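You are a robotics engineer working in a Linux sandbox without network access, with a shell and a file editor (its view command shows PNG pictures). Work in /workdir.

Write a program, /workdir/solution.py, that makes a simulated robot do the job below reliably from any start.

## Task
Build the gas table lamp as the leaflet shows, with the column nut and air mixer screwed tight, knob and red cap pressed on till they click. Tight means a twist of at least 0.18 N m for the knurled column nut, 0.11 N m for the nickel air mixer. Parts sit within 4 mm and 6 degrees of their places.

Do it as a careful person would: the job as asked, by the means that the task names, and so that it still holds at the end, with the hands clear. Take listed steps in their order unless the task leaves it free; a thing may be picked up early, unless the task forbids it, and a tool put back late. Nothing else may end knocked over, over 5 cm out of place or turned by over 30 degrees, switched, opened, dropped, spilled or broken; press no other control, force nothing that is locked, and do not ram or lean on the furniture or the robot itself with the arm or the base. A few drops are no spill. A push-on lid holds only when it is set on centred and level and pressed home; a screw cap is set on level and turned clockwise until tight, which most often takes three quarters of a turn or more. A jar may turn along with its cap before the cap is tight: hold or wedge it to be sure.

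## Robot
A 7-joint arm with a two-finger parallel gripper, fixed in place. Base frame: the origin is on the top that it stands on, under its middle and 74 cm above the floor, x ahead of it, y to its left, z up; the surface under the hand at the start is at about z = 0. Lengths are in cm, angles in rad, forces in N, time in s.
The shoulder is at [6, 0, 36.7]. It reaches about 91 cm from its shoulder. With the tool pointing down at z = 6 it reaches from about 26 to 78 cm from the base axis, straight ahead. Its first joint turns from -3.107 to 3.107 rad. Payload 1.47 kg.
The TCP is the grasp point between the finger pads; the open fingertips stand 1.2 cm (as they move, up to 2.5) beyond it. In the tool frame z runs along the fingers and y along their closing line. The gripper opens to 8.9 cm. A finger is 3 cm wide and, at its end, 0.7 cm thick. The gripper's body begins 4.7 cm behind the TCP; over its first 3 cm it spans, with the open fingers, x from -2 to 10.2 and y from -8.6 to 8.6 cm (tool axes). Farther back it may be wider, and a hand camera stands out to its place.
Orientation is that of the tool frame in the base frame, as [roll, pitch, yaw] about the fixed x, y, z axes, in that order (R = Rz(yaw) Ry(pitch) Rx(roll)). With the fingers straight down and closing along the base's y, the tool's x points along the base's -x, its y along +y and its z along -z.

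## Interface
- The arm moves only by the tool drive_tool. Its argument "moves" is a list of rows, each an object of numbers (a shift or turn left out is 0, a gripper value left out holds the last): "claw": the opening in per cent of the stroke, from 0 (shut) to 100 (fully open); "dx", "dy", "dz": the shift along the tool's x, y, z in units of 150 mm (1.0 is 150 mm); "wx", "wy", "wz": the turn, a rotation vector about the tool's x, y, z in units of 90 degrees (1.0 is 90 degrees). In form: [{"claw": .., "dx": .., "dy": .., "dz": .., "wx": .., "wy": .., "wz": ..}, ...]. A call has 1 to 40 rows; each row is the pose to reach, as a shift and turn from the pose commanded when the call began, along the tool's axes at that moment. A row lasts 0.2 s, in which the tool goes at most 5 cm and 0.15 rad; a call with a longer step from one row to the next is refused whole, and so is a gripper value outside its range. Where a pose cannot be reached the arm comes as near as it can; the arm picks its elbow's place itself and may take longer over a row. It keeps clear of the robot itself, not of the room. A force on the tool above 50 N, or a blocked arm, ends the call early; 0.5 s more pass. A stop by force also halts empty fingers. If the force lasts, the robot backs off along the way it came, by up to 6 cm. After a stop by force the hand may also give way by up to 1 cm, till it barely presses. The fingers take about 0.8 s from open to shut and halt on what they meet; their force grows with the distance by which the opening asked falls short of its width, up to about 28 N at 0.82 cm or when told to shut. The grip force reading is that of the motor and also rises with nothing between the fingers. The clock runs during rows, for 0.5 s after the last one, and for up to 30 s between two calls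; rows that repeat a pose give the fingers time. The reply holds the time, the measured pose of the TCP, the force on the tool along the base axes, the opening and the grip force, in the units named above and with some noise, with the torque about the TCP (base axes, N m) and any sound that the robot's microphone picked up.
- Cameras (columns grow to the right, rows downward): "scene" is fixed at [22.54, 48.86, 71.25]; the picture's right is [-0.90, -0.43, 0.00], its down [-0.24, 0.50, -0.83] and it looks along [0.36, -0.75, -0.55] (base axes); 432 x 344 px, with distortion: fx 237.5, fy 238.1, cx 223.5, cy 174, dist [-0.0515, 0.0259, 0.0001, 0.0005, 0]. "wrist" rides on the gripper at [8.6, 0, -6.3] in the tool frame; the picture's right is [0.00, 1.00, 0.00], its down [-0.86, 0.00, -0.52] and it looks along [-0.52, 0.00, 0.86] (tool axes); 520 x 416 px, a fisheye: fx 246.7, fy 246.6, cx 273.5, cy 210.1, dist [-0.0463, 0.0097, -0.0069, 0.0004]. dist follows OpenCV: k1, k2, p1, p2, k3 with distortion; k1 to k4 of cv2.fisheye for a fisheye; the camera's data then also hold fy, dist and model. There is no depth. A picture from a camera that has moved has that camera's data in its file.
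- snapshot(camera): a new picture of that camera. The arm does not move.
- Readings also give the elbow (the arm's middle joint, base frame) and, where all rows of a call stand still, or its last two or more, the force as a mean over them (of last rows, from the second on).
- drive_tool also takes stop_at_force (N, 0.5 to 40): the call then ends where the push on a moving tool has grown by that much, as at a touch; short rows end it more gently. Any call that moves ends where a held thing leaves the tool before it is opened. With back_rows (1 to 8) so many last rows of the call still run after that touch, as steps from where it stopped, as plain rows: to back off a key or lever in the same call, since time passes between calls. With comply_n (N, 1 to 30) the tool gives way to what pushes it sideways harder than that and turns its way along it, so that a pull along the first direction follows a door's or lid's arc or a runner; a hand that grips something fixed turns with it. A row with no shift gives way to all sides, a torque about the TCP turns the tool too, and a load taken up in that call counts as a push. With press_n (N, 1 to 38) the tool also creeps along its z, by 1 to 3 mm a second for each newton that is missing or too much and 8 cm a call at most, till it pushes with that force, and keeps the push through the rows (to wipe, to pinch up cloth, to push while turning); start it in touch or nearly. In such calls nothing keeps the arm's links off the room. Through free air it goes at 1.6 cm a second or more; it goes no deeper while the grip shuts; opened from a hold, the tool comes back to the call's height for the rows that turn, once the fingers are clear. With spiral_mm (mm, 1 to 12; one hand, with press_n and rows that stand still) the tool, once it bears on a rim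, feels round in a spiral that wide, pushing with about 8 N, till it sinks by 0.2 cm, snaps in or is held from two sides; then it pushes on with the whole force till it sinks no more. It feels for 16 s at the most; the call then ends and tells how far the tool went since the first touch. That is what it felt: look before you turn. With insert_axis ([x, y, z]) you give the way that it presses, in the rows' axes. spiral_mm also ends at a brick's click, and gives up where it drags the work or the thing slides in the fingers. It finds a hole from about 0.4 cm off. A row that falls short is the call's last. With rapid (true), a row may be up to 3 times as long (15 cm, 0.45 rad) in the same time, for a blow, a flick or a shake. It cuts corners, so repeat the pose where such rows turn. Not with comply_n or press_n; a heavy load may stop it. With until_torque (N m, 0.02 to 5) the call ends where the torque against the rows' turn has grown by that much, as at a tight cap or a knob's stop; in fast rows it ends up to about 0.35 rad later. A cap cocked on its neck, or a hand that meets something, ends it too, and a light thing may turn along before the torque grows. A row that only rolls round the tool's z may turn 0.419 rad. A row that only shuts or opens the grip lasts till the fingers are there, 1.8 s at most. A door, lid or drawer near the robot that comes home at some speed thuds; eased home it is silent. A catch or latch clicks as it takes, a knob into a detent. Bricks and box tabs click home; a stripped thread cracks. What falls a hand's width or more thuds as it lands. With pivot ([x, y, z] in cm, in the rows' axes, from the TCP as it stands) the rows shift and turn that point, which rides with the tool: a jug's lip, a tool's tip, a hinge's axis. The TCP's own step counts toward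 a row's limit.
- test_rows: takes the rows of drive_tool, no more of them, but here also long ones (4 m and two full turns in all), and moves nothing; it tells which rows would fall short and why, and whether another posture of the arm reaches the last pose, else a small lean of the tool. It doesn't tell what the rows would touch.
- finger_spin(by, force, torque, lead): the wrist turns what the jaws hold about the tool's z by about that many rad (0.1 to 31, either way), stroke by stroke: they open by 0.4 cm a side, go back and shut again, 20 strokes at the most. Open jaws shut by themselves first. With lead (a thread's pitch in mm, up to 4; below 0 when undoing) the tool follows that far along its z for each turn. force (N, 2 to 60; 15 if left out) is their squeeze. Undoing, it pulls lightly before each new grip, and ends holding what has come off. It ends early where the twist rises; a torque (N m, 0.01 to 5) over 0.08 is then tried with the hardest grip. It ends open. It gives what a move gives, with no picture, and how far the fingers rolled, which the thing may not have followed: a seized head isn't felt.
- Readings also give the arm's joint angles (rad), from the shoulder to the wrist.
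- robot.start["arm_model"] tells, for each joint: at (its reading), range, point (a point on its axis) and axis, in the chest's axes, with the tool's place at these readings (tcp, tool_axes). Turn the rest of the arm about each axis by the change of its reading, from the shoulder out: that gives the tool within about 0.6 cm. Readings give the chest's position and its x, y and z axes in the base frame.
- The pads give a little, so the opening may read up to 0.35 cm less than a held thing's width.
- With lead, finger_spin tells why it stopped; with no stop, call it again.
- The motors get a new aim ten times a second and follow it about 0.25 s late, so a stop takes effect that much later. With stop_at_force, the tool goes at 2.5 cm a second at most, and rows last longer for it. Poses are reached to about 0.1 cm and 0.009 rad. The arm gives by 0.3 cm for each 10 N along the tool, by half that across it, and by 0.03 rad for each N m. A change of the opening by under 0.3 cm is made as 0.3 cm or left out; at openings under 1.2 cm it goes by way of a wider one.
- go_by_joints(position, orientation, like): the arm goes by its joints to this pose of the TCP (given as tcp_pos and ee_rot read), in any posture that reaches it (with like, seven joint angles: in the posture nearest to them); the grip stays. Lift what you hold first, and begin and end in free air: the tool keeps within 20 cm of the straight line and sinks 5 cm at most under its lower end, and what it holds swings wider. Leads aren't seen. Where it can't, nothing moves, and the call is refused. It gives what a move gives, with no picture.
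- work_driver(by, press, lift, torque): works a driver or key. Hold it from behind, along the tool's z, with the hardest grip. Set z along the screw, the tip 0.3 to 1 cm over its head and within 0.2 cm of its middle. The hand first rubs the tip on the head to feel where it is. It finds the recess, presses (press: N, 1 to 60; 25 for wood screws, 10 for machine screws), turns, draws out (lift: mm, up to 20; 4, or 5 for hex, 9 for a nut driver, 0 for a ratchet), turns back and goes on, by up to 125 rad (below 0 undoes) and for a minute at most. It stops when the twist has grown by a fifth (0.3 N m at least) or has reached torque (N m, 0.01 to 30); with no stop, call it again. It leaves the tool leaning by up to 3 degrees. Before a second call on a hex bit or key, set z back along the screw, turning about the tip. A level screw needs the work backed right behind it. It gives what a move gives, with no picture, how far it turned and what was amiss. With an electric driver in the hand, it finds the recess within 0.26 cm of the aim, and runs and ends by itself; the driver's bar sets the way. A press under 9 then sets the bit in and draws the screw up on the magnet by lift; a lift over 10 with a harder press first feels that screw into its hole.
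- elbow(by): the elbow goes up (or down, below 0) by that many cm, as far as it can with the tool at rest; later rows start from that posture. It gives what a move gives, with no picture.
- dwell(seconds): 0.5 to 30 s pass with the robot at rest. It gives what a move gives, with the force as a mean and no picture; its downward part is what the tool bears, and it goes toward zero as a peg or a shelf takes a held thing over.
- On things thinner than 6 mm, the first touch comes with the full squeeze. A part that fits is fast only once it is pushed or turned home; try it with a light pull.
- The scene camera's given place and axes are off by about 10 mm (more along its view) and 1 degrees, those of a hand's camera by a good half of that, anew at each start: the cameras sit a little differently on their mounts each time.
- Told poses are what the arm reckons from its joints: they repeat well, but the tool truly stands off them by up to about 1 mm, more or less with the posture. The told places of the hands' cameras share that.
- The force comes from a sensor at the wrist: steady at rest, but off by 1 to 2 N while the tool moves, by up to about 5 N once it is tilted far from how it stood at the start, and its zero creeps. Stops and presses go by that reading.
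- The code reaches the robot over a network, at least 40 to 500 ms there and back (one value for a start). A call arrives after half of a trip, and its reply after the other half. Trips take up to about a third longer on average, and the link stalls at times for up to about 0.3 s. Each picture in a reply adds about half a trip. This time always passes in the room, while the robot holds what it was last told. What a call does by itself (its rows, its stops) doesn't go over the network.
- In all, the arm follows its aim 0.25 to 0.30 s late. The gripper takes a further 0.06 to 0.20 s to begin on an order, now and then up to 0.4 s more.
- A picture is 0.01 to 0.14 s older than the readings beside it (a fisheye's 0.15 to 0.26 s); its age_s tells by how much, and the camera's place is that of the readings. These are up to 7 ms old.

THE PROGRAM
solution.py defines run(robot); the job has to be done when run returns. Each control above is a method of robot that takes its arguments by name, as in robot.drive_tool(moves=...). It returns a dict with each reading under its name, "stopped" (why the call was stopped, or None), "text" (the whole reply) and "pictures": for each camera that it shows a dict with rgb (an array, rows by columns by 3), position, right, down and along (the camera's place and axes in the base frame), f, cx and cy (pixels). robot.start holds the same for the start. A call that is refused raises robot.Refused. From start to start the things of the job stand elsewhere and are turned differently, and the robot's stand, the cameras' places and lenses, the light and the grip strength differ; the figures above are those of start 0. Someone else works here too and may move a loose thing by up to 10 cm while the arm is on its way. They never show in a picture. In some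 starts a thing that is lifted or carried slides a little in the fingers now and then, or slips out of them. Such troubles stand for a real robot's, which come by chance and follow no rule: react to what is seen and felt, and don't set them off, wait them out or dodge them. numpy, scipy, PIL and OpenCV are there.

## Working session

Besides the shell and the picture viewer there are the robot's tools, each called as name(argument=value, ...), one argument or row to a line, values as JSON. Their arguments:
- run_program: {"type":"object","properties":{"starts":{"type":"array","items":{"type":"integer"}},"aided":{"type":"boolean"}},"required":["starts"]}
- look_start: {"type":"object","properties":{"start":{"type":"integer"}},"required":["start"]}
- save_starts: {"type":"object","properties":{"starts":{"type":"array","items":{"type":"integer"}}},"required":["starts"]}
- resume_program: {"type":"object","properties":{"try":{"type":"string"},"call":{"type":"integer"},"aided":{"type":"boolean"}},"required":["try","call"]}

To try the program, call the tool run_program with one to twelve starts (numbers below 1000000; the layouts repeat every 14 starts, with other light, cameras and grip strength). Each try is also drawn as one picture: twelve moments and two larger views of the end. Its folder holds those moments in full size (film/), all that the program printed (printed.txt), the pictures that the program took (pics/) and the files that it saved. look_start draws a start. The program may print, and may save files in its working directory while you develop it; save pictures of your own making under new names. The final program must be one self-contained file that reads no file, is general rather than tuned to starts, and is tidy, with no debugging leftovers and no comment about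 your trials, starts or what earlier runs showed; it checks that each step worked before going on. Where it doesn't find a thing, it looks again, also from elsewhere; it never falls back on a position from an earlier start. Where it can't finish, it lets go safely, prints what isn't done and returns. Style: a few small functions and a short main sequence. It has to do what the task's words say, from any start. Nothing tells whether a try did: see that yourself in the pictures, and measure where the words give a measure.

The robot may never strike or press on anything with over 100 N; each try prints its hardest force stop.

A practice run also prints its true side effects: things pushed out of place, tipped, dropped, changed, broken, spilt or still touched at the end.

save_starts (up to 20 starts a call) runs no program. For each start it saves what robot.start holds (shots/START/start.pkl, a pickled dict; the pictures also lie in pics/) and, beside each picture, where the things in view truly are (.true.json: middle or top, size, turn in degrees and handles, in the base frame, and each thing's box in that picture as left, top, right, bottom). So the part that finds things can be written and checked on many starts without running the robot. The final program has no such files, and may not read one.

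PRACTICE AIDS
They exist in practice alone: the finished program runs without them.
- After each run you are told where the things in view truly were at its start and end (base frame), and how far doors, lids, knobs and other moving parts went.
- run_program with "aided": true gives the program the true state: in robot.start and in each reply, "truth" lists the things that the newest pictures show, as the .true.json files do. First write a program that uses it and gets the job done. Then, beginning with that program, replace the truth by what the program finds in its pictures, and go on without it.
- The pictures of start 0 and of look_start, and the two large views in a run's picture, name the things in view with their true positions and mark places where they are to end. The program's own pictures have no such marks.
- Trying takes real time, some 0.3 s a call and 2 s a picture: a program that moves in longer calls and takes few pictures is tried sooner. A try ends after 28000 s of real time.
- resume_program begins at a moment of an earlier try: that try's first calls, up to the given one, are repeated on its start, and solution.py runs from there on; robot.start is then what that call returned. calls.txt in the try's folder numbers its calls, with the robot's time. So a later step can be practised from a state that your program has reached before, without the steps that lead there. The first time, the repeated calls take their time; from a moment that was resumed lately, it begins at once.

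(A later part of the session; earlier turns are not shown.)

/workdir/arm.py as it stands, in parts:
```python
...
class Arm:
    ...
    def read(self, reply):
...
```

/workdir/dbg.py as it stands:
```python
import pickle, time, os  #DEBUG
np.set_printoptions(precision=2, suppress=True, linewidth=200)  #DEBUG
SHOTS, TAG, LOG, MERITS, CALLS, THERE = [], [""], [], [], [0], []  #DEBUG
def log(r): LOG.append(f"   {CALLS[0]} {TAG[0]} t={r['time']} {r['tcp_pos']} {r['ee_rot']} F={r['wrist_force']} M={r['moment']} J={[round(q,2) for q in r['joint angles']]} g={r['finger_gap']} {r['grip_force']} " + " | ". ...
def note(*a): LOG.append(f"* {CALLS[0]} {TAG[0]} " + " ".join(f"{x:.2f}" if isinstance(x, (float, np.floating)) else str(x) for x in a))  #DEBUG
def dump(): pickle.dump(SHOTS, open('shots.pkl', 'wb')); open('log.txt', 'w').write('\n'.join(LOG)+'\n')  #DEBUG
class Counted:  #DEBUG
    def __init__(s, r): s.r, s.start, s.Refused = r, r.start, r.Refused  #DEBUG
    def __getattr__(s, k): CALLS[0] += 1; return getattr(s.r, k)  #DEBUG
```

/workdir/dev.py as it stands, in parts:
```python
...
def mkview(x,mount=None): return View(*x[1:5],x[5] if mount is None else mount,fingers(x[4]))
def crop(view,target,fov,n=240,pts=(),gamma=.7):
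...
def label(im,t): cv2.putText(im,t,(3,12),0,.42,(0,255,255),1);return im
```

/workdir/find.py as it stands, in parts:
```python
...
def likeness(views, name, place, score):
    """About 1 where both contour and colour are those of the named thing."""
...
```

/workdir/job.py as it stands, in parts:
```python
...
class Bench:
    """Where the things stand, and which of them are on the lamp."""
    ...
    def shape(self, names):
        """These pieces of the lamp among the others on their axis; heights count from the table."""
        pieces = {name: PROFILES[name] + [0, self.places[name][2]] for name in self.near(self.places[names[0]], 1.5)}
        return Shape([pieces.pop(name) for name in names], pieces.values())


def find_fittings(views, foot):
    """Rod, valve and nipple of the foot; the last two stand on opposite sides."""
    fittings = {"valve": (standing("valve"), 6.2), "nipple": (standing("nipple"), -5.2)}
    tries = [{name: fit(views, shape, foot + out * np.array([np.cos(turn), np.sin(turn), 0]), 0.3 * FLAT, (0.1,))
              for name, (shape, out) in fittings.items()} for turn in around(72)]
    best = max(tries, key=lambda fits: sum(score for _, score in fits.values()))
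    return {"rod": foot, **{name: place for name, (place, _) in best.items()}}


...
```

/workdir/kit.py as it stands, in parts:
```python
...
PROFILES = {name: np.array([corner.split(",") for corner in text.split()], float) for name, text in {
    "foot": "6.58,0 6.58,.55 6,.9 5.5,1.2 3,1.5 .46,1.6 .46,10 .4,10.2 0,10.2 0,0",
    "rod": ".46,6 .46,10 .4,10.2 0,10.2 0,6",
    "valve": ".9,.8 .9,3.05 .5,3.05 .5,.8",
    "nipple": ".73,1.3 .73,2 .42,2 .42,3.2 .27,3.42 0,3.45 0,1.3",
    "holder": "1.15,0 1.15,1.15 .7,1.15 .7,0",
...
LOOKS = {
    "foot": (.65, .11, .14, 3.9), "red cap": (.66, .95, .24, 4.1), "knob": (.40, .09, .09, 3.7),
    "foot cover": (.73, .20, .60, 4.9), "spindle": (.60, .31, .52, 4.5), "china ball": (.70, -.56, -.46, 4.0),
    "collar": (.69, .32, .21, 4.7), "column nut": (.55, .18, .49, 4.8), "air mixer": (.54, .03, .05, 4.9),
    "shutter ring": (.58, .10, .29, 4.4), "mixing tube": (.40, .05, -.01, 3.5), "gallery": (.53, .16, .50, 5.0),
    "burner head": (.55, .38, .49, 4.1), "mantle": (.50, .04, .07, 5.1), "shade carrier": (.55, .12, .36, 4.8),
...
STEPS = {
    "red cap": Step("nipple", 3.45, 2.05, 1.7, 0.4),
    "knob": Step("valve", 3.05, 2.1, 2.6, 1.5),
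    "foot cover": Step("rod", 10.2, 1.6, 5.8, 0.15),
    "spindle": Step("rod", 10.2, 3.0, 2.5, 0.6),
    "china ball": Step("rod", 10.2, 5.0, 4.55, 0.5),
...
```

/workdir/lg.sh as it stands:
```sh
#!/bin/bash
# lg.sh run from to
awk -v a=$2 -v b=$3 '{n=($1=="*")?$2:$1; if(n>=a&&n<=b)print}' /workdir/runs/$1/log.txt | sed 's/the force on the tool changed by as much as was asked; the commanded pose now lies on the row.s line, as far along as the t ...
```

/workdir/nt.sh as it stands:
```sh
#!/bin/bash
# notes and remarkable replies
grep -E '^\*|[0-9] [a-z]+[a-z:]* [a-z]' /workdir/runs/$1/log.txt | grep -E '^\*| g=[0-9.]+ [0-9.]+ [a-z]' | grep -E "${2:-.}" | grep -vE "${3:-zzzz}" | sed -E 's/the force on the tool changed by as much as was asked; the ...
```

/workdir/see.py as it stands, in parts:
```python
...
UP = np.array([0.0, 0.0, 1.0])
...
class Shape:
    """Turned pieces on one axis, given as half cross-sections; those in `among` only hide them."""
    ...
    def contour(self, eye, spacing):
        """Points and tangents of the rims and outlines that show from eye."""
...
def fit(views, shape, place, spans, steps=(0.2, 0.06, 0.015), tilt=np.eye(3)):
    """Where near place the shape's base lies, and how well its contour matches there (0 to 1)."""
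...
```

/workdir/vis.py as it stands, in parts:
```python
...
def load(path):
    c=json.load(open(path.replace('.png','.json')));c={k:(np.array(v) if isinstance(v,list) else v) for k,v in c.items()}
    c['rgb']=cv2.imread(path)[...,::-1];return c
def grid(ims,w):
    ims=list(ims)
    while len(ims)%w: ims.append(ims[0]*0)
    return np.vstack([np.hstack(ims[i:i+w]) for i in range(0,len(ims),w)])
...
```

```bash
cd /workdir && sed -i "s/'chest axes','mean force')/'chest axes','mean force','stops so far')/" dbg.py && sed -i -E 's/ ?\|? ?stops so far: [0-9]+, the hardest at [0-9]+ N ?\|?/ /' runs/014_*/log.txt && ./lg.sh 014_start1 258 285 200 | grep -v '^\*' | sed -E 's/ F=.* J=/ J=/; s/t=[0-9.]+ //' ; grep -B2 unwound runs/014_start[19]/log.txt | sed -E 's/ F=.* J=/ J=/' | cut -c20-220; python3 -c "
import pickle
s=pickle.load(open('shots/0/start.pkl','rb'))
for j in s['arm_model']['joints'] if 'joints' in s['arm_model'] else s['arm_model'].items(): print(j)"
```

```text
 259 mixing tube:put [33.0 -37.44 20.89] [3.136 -0.632 -0.941] J=[-0.64 0.12 -0.19 2.31 2.66 -0.1 -2.56] g=1.36 28.4 
 261 mixing tube:lower [32.88 -37.76 19.32] [3.136 -0.632 -0.939] J=[-0.5 0.16 -0.34 2.32 2.6 -0.05 -2.48] g=1.36 27.7 
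 262 mixing tube:lower [32.9 -37.8 18.9] [3.136 -0.632 -0.939] J=[-0.48 0.17 -0.36 2.32 2.61 -0.04 -2.49] g=1.36 27.5 stopped in row 9: FSTOP
 263 mixing tube:lower [32.9 -37.8 18.9] [3.136 -0.632 -0.939] J=[-0.48 0.17 -0.36 2.32 2.61 -0.04 -2.49] g=1.36 27.7 
 264 mixing tube:lower [32.9 -37.8 18.9] [3.136 -0.632 -0.939] J=[-0.48 0.17 -0.36 2.32 2.61 -0.03 -2.49] g=1.36 28.2 stopped in row 5: FSTOP
 265 mixing tube:lower [32.8 -37.78 18.87] [3.138 -0.632 -0.94] J=[-0.48 0.17 -0.36 2.33 2.6 -0.03 -2.49] g=1.36 27.7 
 267 mixing tube:lower [33.03 -37.48 17.85] [3.136 -0.627 -0.941] J=[-0.43 0.2 -0.41 2.33 2.64 -0.01 -2.5] g=1.36 27.7 the tool went since the first touch: 
 268 mixing tube:lower [33.04 -37.48 17.85] [3.136 -0.627 -0.941] J=[-0.43 0.2 -0.41 2.33 2.63 -0.01 -2.5] g=1.36 27.6 stopped in row 4: FSTOP
 269 mixing tube:lower [33.04 -37.48 17.85] [3.136 -0.627 -0.941] J=[-0.43 0.2 -0.41 2.33 2.63 -0.01 -2.5] g=1.36 27.9 
 270 mixing tube:lower [33.04 -37.48 17.85] [3.136 -0.627 -0.941] J=[-0.43 0.2 -0.41 2.33 2.63 -0.01 -2.5] g=2.39 0.0 
 271 mixing tube:check [33.02 -37.48 22.08] [3.135 -0.628 -0.939] J=[-0.66 0.08 -0.12 2.34 2.37 -0.13 -2.24] g=2.39 0.0 
 273 gallery:pick [24.55 -16.11 22.21] [3.14 -0.009 -0.724] J=[1.56 1.03 -2.22 2.89 0.83 1.19 -0.64] g=8.83 0.1 
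 274 gallery:pick [24.59 -16.13 15.96] [-3.141 -0.004 -0.722] J=[1.5 0.83 -1.98 2.95 1.02 0.92 -0.69] g=8.83 0.1 
 276 gallery:pick [30.47 -21.84 15.94] [-3.141 -0.005 -0.722] J=[1.09 0.62 -1.71 2.68 0.93 0.8 -0.68] g=6.35 0.0 
 277 gallery:pick [30.61 -21.73 7.18] [-3.14 0.002 -0.722] J=[0.58 0.59 -1.08 2.63 1.22 0.55 -0.87] g=6.35 0.2 
 279 gallery:pick [30.59 -21.77 4.19] [-3.14 0.0 -0.722] J=[0.45 0.67 -0.92 2.58 1.38 0.53 -0.98] g=6.35 0.0 
 280 gallery:pick [30.63 -21.71 3.66] [-3.14 0.002 -0.722] J=[0.44 0.7 -0.91 2.57 1.41 0.54 -1.0] g=6.35 0.0 
 281 gallery:pick [30.65 -21.75 3.72] [3.142 0.002 -0.722] J=[0.45 0.7 -0.92 2.57 1.41 0.54 -1.0] g=5.15 27.6 
 282 gallery:pick [30.6 -21.74 7.67] [3.142 0.002 -0.722] J=[0.6 0.57 -1.11 2.64 1.19 0.55 -0.84] g=5.15 27.6 
 283 gallery:put [30.54 -21.75 22.25] [-3.14 0.002 -0.722] J=[1.27 0.71 -2.01 2.64 0.77 1.01 -0.6] g=5.15 27.5 
 284 gallery:put [30.58 -21.73 28.23] [3.142 0.002 -0.722] J=[1.32 0.8 -2.17 2.55 0.68 1.22 -0.58] g=5.15 27.2 
.txt-   19  t=36.8 [33.66, -33.9, 27.98] [3.14, -0.26, 1.297] J=[-2.2, 0.22, 1.28, 2.09, -0.0, 1.15, -2.21] g=8.87 0.1 
.txt-   20  t=39.1 [33.71, -33.89, 27.96] [-3.139, -0.258, 1.298] J=[-0.95, 0.07, -0.03, 2.08, 0.21, 1.17, -2.38] g=8.87 0.1 
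.txt:* 20  unwound

.txt-   198 air mixer:pick t=495.0 [25.82, -38.47, 22.12] [-3.141, 0.014, 2.758] J=[0.27, 0.13, -1.37, 2.34, 0.19, 0.78, 2.28] g=8.89 0.0 
.txt-   199 air mixer:pick t=497.4 [25.83, -38.5, 22.13] [3.142, 0.012, 2.754] J=[-0.9, 0.03, -0.2, 2.34, 0.02, 0.76, 2.42] g=8.89 0.0 
.txt:* 199 air mixer:pick unwound

.txt-   293 burner head:pick t=738.1 [25.85, -38.52, 28.26] [-3.14, -0.002, -1.092] J=[-0.07, -0.13, -1.01, 2.25, -0.13, 0.96, 0.1] g=8.89 0.1 
.txt-   294 burner head:pick t=740.1 [25.87, -38.53, 28.19] [-3.14, 0.0, -1.091] J=[-1.03, -0.07, -0.07, 2.25, -0.0, 0.96, -0.0] g=8.89 0.0 
.txt:* 294 burner head:pick unwound
('at', [-0.86149, -0.22689, 0.05672, 2.2054, 0.01414, 1.16204, 2.33054])
('range', [[-3.05433, 3.05433], [-2.02458, 2.05949], [-3.05433, 3.05433], [-0.05236, 3.15905], [-3.05433, 3.05433], [-1.65806, 3.10669], [-3.05433, 3.05433]])
('point', [[6.0, 0.0, 0.0], [6.0, 0.0, 0.0], [1.71, 5.0, 28.55], [5.26, 1.32, 29.73], [29.09, -23.65, 23.26], [29.09, -23.65, 23.26], [34.32, -29.17, 13.56]])
('axis', [[0.0, 0.0, 1.0], [0.7589, 0.6512, 0.0], [-0.1465, 0.1707, 0.9744], [0.7217, 0.6921, -0.0127], [0.6317, -0.666, -0.3967], [0.7257, 0.6881, 0.0003], [0.0007, -0.0004, -1.0]])
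('slides', [False, False, False, False, False, False, False])
('tcp', [34.33, -29.17, -1.42])
('tool_axes', [[-1.0, 0.001, -0.0007], [0.001, 1.0, -0.0004], [0.0007, -0.0004, -1.0]])
```

```bash
cd /workdir && ./nt.sh 014_start1 'mixing tube' 'down True' 300; ./nt.sh 014_start9 'mixing tube' 'down True' 300;  for s in 1 9; do ./nt.sh 014_start$s 'rest|doubt|search|since' 'zzz' 200 | tr '\n' ';'; echo; done; for s in 1 9 4; do ./nt.sh 014_start$s 'pressed' 'zzz' 200 | sed -E 's/.*pressed \[[^ ]+ [^ ]+ ([^]]*)\] \[[^ ]+ [^ ]+ ([^]]*)\]/\1 \2/' | tr '\n' ';'; echo; done
```

```text
* 26 [8.23 0.27 -6.64 -0.41 -0.43 1.53] 19 [(0.71 'mixing tube') (0.83 'shade') (0.91 'column nut')]
* 31 red cap:pick there red cap 1.16 red cap 1.16 knob 0.91 china ball 0.59 collar 0.98 column nut 0.97 shutter ring 0.88 mixing tube 1.05 burner head 0.78 mantle 1.07 red cap 0.84
* 135 china ball:pick there china ball 1.14 china ball 1.14 air mixer 0.99 shutter ring 1.04 mixing tube 1.09 burner head 1.04 mantle 0.98 chimney 0.97 smoke cowl 0.91 china ball 0.91
* 250 mixing tube:pick -33.89 36 1.80 [42.26 -73.98 0.9 ] single [42.27 -74.03 0.9 ] 0.42 [42.13 -73.97 0.9 ] 0.24
* 250 mixing tube:pick there mixing tube 0.99 mixing tube 0.99 mantle 0.97 chimney 1.38 mixing tube 0.60
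* 253 mixing tube:pick gap 1.36 grip [-2.59 -0.04 4.94]
* 260 mixing tube:put -54.13 1.20 seen [-0.02 0.01 -0.01] 0.29 gap 1.36 [(array([0.01 -0.04 -0.02]) 0)]
* 260 mixing tube:put whole [33.35 -38.49 0. ] 0.45 mate [33.38 -38.44 -0.36] 0.43 single [33.29 -38.46 0. ] 0.54 [33.44 -38.34 0. ] 0.38
* 262 mixing tube:lower down False [33.37 -38.49 13.38] [-0.1 0.5 0.3]
* 264 mixing tube:lower down False [33.37 -38.49 13.38] [-0.1 0.5 0.3]
 267 mixing tube:lower g=1.36 27.7 the tool went since the first touch: [0.23 0.3 -1.0] | stopped in row 3: it sank and bears again or is held from two sides; the commanded pose is now the measured one
* 268 mixing tube:lower down False [33.49 -38.15 12.33] [0.1 0.4 0.8]
* 269 mixing tube:lower rest [0.11 0.3 -0.07]
* 272 mixing tube:check check [33.64 -38.26 0.55] 0.41 [([12.4 17.2] 0)]
* 24 [9.21 -0.42 -6.01 -0.43 -0.42 1.52] 19 [(0.76 'mixing tube') (0.91 'red cap') (0.92 'burner head')]
* 29 red cap:pick there red cap 1.26 red cap 1.26 knob 0.95 china ball 1.02 collar 1.06 column nut 1.18 shutter ring 1.06 mixing tube 1.13 burner head 0.72 mantle 1.15 red cap 0.93
* 134 china ball:pick there china ball 1.10 china ball 1.10 air mixer 1.06 shutter ring 1.01 mixing tube 1.23 burner head 1.10 mantle 1.06 chimney 1.13 smoke cowl 0.99 china ball 0.97
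* 250 mixing tube:pick -76.88 24 1.57 [37.42 -73.59 0.9 ] single [37.35 -73.67 0.9 ] 0.55 [37.38 -73.79 0.9 ] 0.40
* 250 mixing tube:pick there mixing tube 1.30 mixing tube 1.30 mantle 0.79 chimney 1.71 mixing tube 0.92
* 253 mixing tube:pick gap 1.36 grip [-1.81 -0.01 5.24]
* 260 mixing tube:put -62.69 1.37 seen [0.02 0.01 0.01] 0.22 gap 1.36 [(array([0.05 0.02 0.1 ]) 1)]
* 260 mixing tube:put whole [25.89 -38.43 0. ] 0.58 mate [25.95 -38.55 0. ] 0.50 single [25.95 -38.38 0. ] 0.55 [25.94 -38.56 0. ] 0.50
* 262 mixing tube:lower down False [25.86 -38.52 13.19] [-0.1 -0.7 -0.1]
* 264 mixing tube:lower down False [25.87 -38.54 12.43] [-0.5 -0.5 0.9]
* 265 mixing tube:lower rest [-0.06 0.01 0.03]
* 268 mixing tube:check check [25.93 -38.56 -0.06] 0.37 [([12.4 17.2] 0)]
* 45 red cap:lower rest [0.01 -0.04 0.01];* 74 knob:lower rest [0.16 -0.22 0.09];* 106 foot cover:lower rest [0. -0.02 0.03];* 126 spindle:lower rest [-0.04 -0.05 -0.03];* 148 china ball:lower rest [-0.01 -0.01 -0.05];* 170 collar:lower rest [0.04 -0.12 -0.04];* 191 column nut:lower rest [-0.07 0.04 -0.03];* 215 air mixer:lower rest [0.02 -0.07 0.01];* 240 shutter ring:lower rest [-0.04 -0.07 -0.03]; 267 mixing tube:lower g=1.36 27.7 the tool went since the first touch: [0.23 0.3 -1.0] | stopped in row 3: it sank and bears again or is held from two sides; the commanded pose is now the measured on;* 269 mixing tube:lower rest [0.11 0.3 -0.07];
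* 42 red cap:lower rest [0.04 -0.02 0.11];* 70 knob:lower rest [-0.01 -0.1 0.06];* 103 foot cover:lower rest [-0.02 -0.07 0.05];* 125 spindle:lower rest [-0.04 -0.04 -0.02];* 147 china ball:lower rest [-0.03 -0.02 -0.02];* 169 collar:lower rest [0. -0.05 -0.03];* 191 column nut:lower rest [-0.07 -0. 0.04];* 216 air mixer:lower rest [0. -0.06 0.03];* 240 shutter ring:lower rest [-0.01 0.01 -0.03];* 265 mixing tube:lower rest [-0.06 0.01 0.03];* 288 gallery:lower rest [0.02 -0.02 -0.09];* 313 burner head:lower rest [0.01 -0. -0.02];* 335 mantle:lower rest [0.04 -0.09 -0.01];* 358 shade carrier:lower rest [0.02 -0.06 0.02];* 381 chimney:lower rest [0.01 -0.08 0.09];* 404 shade:lower rest [0.02 -0.09 -0.02];* 425 shade crown:lower rest [0. -0.07 -0.29];* 447 smoke cowl:lower rest [0.03 -0.02 0.08];
0.05 6.7 0;0.03 14.7 0;-0.07 21.2 1;0.02 6.9 0;-0.03 12.3 0;-0.08 16.1 0;-0.15 21.1 0;-0.56 19.4 1;
-0.1  6.8 0;-0.11 14.5 0;-0.22 20.7 1;-0.07 6.7 0;-0.06 13.  0;-0.16 16.9 0;-0.23 21.8 0;-0.59 2.  1;-0.6  7.4 1;-0.6  14.2 1;-0.6  21.3 1;
0.02 9.  0;0.01 17.8 0;-0.09 25.1 1;0.04 7.  0;0.02 13.6 0;-0.03 18.6 0;-0.53 15.3 1;
```

```bash
cd /workdir && cat > t1.py <<'E'
exec(open('dev.py').read())
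S=pickle.load(open('runs/014_start1/shots.pkl','rb'))
ims=[]
seats={'foot':0,'foot cover':1.6,'spindle':3,'china ball':5,'collar':8,'column nut':9,'air mixer':10.6,'shutter ring':11}
for x in S:
    if x[0] in('mixing tube:put',):
        v=mkview(x); print(x[1]['age_s'],x[2],v.eye)
        sh=Shape([PROFILES[n]+[0,z] for n,z in seats.items()])
        for ax in (np.array([33.38,-38.44,0]),np.array([33.5,-38.15,0])):
            p,t=sh.contour(v.eye-ax,.3)
            ims.append(label(crop(v,ax+[0,0,11],9,420,[p+ax]),str(ax)))
cv2.imwrite('v/a.png',grid(ims,2))
E
python3 t1.py; ./nt.sh 014_start1 'whole' zzz 200 | sed -E 's/single.*//'
```

```text
0.196 [ 31.97 -35.89  20.74] [ 33.38  -38.223  30.966]
0.191 [ 33.   -37.44  20.89] [ 34.415 -39.77   31.116]
* 41 red cap:put whole [34.13 -32.94 0. ] 0.39 mate [34.13 -32.94 0.06] 0.39 
* 72 knob:put whole [32.86 -44.27 0. ] 0.42 mate [32.83 -44.22 -0.14] 0.43 
* 102 foot cover:put whole [33.57 -38.07 0. ] 0.58 mate [33.55 -38.09 -0.36] 0.53 
* 123 spindle:put whole [33.55 -38.11 0. ] 0.59 mate [33.55 -38.11 -0.24] 0.57 
* 145 china ball:put whole [33.55 -38.12 0. ] 0.55 mate [33.55 -38.11 0.2 ] 0.59 
* 167 collar:put whole [33.55 -38.09 0. ] 0.56 mate [33.52 -38.07 0.18] 0.54 
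* 188 column nut:put whole [33.57 -38.09 0. ] 0.55 mate [33.57 -38.09 0.05] 0.48 
* 211 air mixer:put whole [33.57 -38.11 0. ] 0.56 mate [33.55 -38.11 0.15] 0.56 
* 236 shutter ring:put whole [33.54 -38.09 0. ] 0.51 mate [33.52 -38.09 0. ] 0.48 
* 260 mixing tube:put whole [33.35 -38.49 0. ] 0.45 mate [33.38 -38.44 -0.36] 0.43 
```

View /workdir/v/a.png

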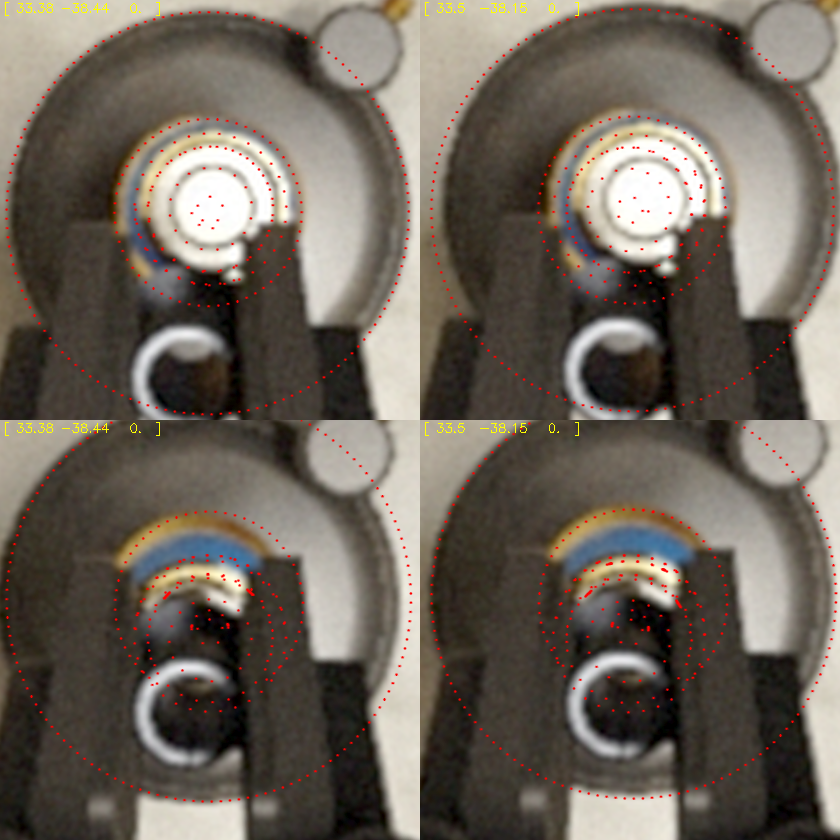

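```bash
cd /workdir && cat > t1.py <<'E'
exec(open('dev.py').read())
for r in (1,9,4):
  S=pickle.load(open(f'runs/014_start{r}/shots.pkl','rb'))
  M=np.array([(np.array(x[1]['position'])-x[2])@x[3] for x in S]); A=np.array([np.array(x[1]['along'])@x[3] for x in S])
  d=M-np.median(M,0); a=A-np.median(A,0); print(r,np.median(M,0),d.std(0),100*a.std(0))
  for x,e,f in zip(S,d,a):
    if np.linalg.norm(e)>0.04 or x[0]=='mixing tube:put': print(x[0],e,100*f)
E
python3 t1.py; ./lg.sh 014_start1 255 261 200 | grep -v '^\*' | sed -E 's/ F=.* J=/ J=/'
```

```text
1 [ 8.612  0.032 -6.37 ] [0.018 0.027 0.019] [0.085 0.085 0.051]
 [-0.031 -0.013  0.029] [ 0.242 -0.025  0.142]
 [ 0.007  0.027 -0.029] [0.074 0.074 0.052]
 [ 0.005  0.038 -0.025] [0.287 0.014 0.17 ]
red cap:press [ 0.016 -0.032  0.027] [-0.065  0.007 -0.04 ]
knob:pick [-0.03  -0.026  0.009] [0.04  0.062 0.021]
knob:put [0.012 0.018 0.04 ] [-0.074 -0.017 -0.044]
china ball:pick [0.001 0.021 0.037] [0.141 0.017 0.081]
china ball:put [-0.     0.048 -0.042] [-0.024 -0.05  -0.009]
column nut:check [-0.011 -0.009 -0.045] [0.055 0.031 0.027]
mixing tube:put [-0.088 -0.157 -0.056] [-0.106 -0.228 -0.06 ]
mixing tube:put [-0.023 -0.006 -0.008] [-0.062 -0.09  -0.039]
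9 [ 8.608  0.034 -6.363] [0.019 0.017 0.018] [0.07  0.078 0.041]
 [0.025 0.026 0.033] [-0.155 -0.215 -0.087]
 [-0.01  -0.04   0.023] [-0.027  0.034 -0.011]
 [-0.005 -0.037  0.015] [-0.053 -0.051 -0.026]
red cap:put [-0.034  0.023  0.009] [ 0.114 -0.027  0.068]
red cap:press [ 0.012  0.01  -0.04 ] [ 0.041 -0.001  0.026]
knob:pick [ 0.003  0.011 -0.039] [ 0.062 -0.018  0.036]
collar:put [ 0.   -0.04 -0.  ] [-0.092  0.039 -0.054]
column nut:pick [ 0.033 -0.     0.023] [ 0.001 -0.037 -0.001]
air mixer:pick [-0.041  0.01  -0.007] [0.072 0.034 0.039]
air mixer:put [-0.009 -0.018  0.05 ] [-0.092 -0.081 -0.055]
shutter ring:pick [ 0.037  0.008 -0.017] [0.018 0.03  0.009]
mixing tube:put [ 0.03  -0.003 -0.014] [-0.059  0.108 -0.036]
mixing tube:put [ 0.005 -0.017  0.03 ] [-0.042  0.072 -0.028]
gallery:put [-0.053  0.045  0.013] [-0.073 -0.022 -0.041]
chimney:pick [-0.04   0.018  0.033] [ 0.035 -0.026  0.019]
shade:pick [-0.045 -0.018 -0.003] [-0.121  0.12  -0.077]
shade:pick [-0.     0.04  -0.014] [-0.095  0.014 -0.049]
shade crown:pick [ 0.035 -0.031  0.03 ] [-0.08   0.016 -0.044]
smoke cowl:put [ 0.025 -0.015  0.043] [-0.078  0.02  -0.041]
4 [ 8.609  0.034 -6.366] [0.017 0.017 0.017] [0.091 0.1   0.055]
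foot cover:put [ 0.029 -0.034 -0.034] [0.006 0.134 0.006]
china ball:put [-0.028 -0.018  0.033] [-0.028  0.068 -0.016]
column nut:pick [ 0.027 -0.034  0.02 ] [-0.052 -0.084 -0.03 ]
column nut:pick [-0.013 -0.037  0.013] [-0.166 -0.166 -0.097]
column nut:pick [-0.01   0.009  0.046] [ 0.047 -0.258  0.036]
column nut:put [-0.019 -0.03   0.039] [-0.016 -0.098  0.   ]
column nut:check [-0.039 -0.001  0.016] [-0.071 -0.168 -0.039]
shutter ring:put [0.027 0.017 0.039] [0.031 0.044 0.02 ]
mixing tube:pick [ 0.052 -0.016 -0.01 ] [0.148 0.07  0.094]
mixing tube:put [ 0.029  0.002 -0.006] [0.054 0.043 0.032]
mixing tube:put [0.012 0.007 0.01 ] [-0.009  0.054 -0.012]
gallery:pick [-0.049  0.022 -0.015] [0.088 0.086 0.057]
gallery:put [-0.006 -0.051  0.03 ] [-0.098  0.066 -0.058]
burner head:pick [ 0.005 -0.008 -0.042] [ 0.138 -0.003  0.079]
burner head:put [-0.019  0.005  0.036] [0.086 0.047 0.057]
shade:put [ 0.002 -0.016 -0.039] [0.087 0.083 0.043]
 255 mixing tube:put t=672.4 [41.58 -73.56 20.81] [-3.138 -0.628 -0.597] J=[-1.18 1.11 -0.01 0.87 0.56 0.69 -0.94] g=1.36 27.9 
 256 mixing tube:put t=675.4 [32.25 -35.26 20.58] [3.138 -0.626 -0.932] J=[-0.46 0.07 -0.4 2.37 2.83 -0.09 -2.75] g=1.36 27.6 
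 257 mixing tube:put t=676.6 [31.97 -35.89 20.74] [3.136 -0.632 -0.943] J=[-0.45 0.07 -0.41 2.36 2.83 -0.09 -2.75] g=1.36 27.9 
 259 mixing tube:put t=678.9 [33.0 -37.44 20.89] [3.136 -0.632 -0.941] J=[-0.64 0.12 -0.19 2.31 2.66 -0.1 -2.56] g=1.36 28.4 
 261 mixing tube:lower t=680.5 [32.88 -37.76 19.32] [3.136 -0.632 -0.939] J=[-0.5 0.16 -0.34 2.32 2.6 -0.05 -2.48] g=1.36 27.7 
```

```bash
cd /workdir && cat > t1.py <<'E'
exec(open('dev.py').read())
exec(open('job.py').read().split('def find_fittings')[0])
SEAT={**{n:s.seat for n,s in STEPS.items()},'knob':1.6,'red cap':2.0,'column nut':9,'air mixer':10.6,'shade carrier':15.1,'chimney':15.1,'shade crown':21.2,'smoke cowl':24.3}
names=list(STEPS)
out={n:[] for n in names}
for r in (1,9,4):
  S=pickle.load(open(f'runs/014_start{r}/shots.pkl','rb'))
  st=sorted(glob.glob(f'runs/014_start{r}/state_*'),key=lambda f:int(f.split('_')[-1][:-4]))[-1]
  P=pickle.load(open(st,'rb'))[3]['places']
  for x in S:
    n,_,ph=x[0].partition(':')
    if ph in('check','press'):
      v=mkview(x); i=names.index(n)
      for k,m in enumerate(names[i:i+2]):
        if k and i<2: continue
        b=Bench.__new__(Bench); b.places={q:P[q] for q in('foot','rod','valve','nipple')}
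        for q in names[:names.index(m)+1]: b.places[q]=np.r_[(P[q] if P[q][2]>1 else b.places[STEPS[q].onto])[:2],SEAT[q]]
        ax=b.places[m]*[1,1,0]
        p,sc=fit([v],b.shape([m]),ax+.4*UP,np.diag([.1,.1,.9]),(.1,.03))
        out[m].append(f"{'-' if k else '+'}{p[2]:5.2f} {sc/LOOKS[m][0]:.2f} {likeness([v],m,p+SEAT[m]*UP,sc):5.2f}")
for n in names: print(f'{n:14}',' | '.join(sorted(out[n])))
E
python3 t1.py
```

```text
red cap        +-0.20 0.87  0.25 | +-0.40 0.91  0.23 | +-0.47 0.80  0.18
knob           +-0.10 0.92  0.87 | +-0.20 0.66  0.70 | +-0.33 0.75  0.77
foot cover     + 0.10 0.94  0.68 | + 0.20 0.86  0.60 | + 0.23 1.01  0.78
spindle        +-0.50 0.77  0.29 | +-0.50 0.86  0.45 | +-0.50 0.95  0.43 | - 0.30 0.10 -0.19 | --0.40 0.11 -0.16 | --0.60 0.33 -0.11
china ball     +-0.13 0.95  0.90 | +-0.20 0.94  0.91 | +-0.23 0.88  0.88 | --0.00 0.44 -1.14 | --0.37 0.36 -1.19 | --0.37 0.38 -1.21
collar         +-0.17 0.86  0.25 | +-0.20 0.91  0.23 | +-0.40 0.97  0.29 | --0.10 0.15 -0.86 | --0.30 0.20 -0.60 | --0.60 0.20 -0.84
column nut     + 0.23 0.82  0.21 | +-0.10 0.89  0.42 | +-0.20 1.04  0.42 | - 0.00 0.37  0.15 | --0.30 0.40  0.17 | --0.40 0.43  0.26
air mixer      + 0.07 0.73  0.87 | +-0.03 0.84  0.95 | +-0.17 0.86  1.01 | --0.13 0.23 -0.55 | --0.40 0.23 -0.54 | --0.53 0.24 -0.58
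shutter ring   +-0.17 0.94  0.39 | +-0.33 0.72  0.07 | +-0.33 0.85  0.19 | --0.30 0.34  0.30 | --0.30 0.40  0.39 | --0.43 0.41  0.37
mixing tube    + 0.10 0.93  0.90 | + 0.20 0.90  0.91 | + 1.10 1.03  1.03 | - 0.30 0.24 -0.01 | - 0.67 0.23 -0.06 | --0.60 0.30 -0.11
gallery        + 0.00 0.98  0.48 | + 0.03 1.04  0.58 | --0.43 0.63  0.39 | --0.60 0.07 -0.52 | --0.60 0.12 -0.50
burner head    +-0.10 0.78  0.47 | +-0.27 0.84  0.49 | --0.27 0.21 -0.11 | --0.50 0.25 -0.02
mantle         + 0.03 1.02  0.97 | + 0.40 0.92  0.98 | --0.40 0.28 -0.13 | --0.60 0.29 -0.11
shade carrier  + 0.03 0.99  0.99 | +-0.03 1.03  0.99 | --0.60 0.15 -0.14 | --0.60 0.27  0.06
chimney        +-0.07 0.96  0.72 | +-0.10 1.07  0.77 | - 0.13 0.17 -0.22 | --0.33 0.25 -0.07
shade          + 0.13 0.84  0.54 | +-0.10 0.73  0.40 | - 0.40 0.36 -0.78 | --0.60 0.54 -0.55
shade crown    + 0.00 0.77  0.85 | +-0.10 0.92  0.96 | --0.07 0.31 -0.82 | --0.60 0.39 -0.71
smoke cowl     + 0.00 0.76  0.42 | +-0.03 0.82  0.50 | - 0.07 0.22 -0.47 | --0.00 0.23 -0.47
```

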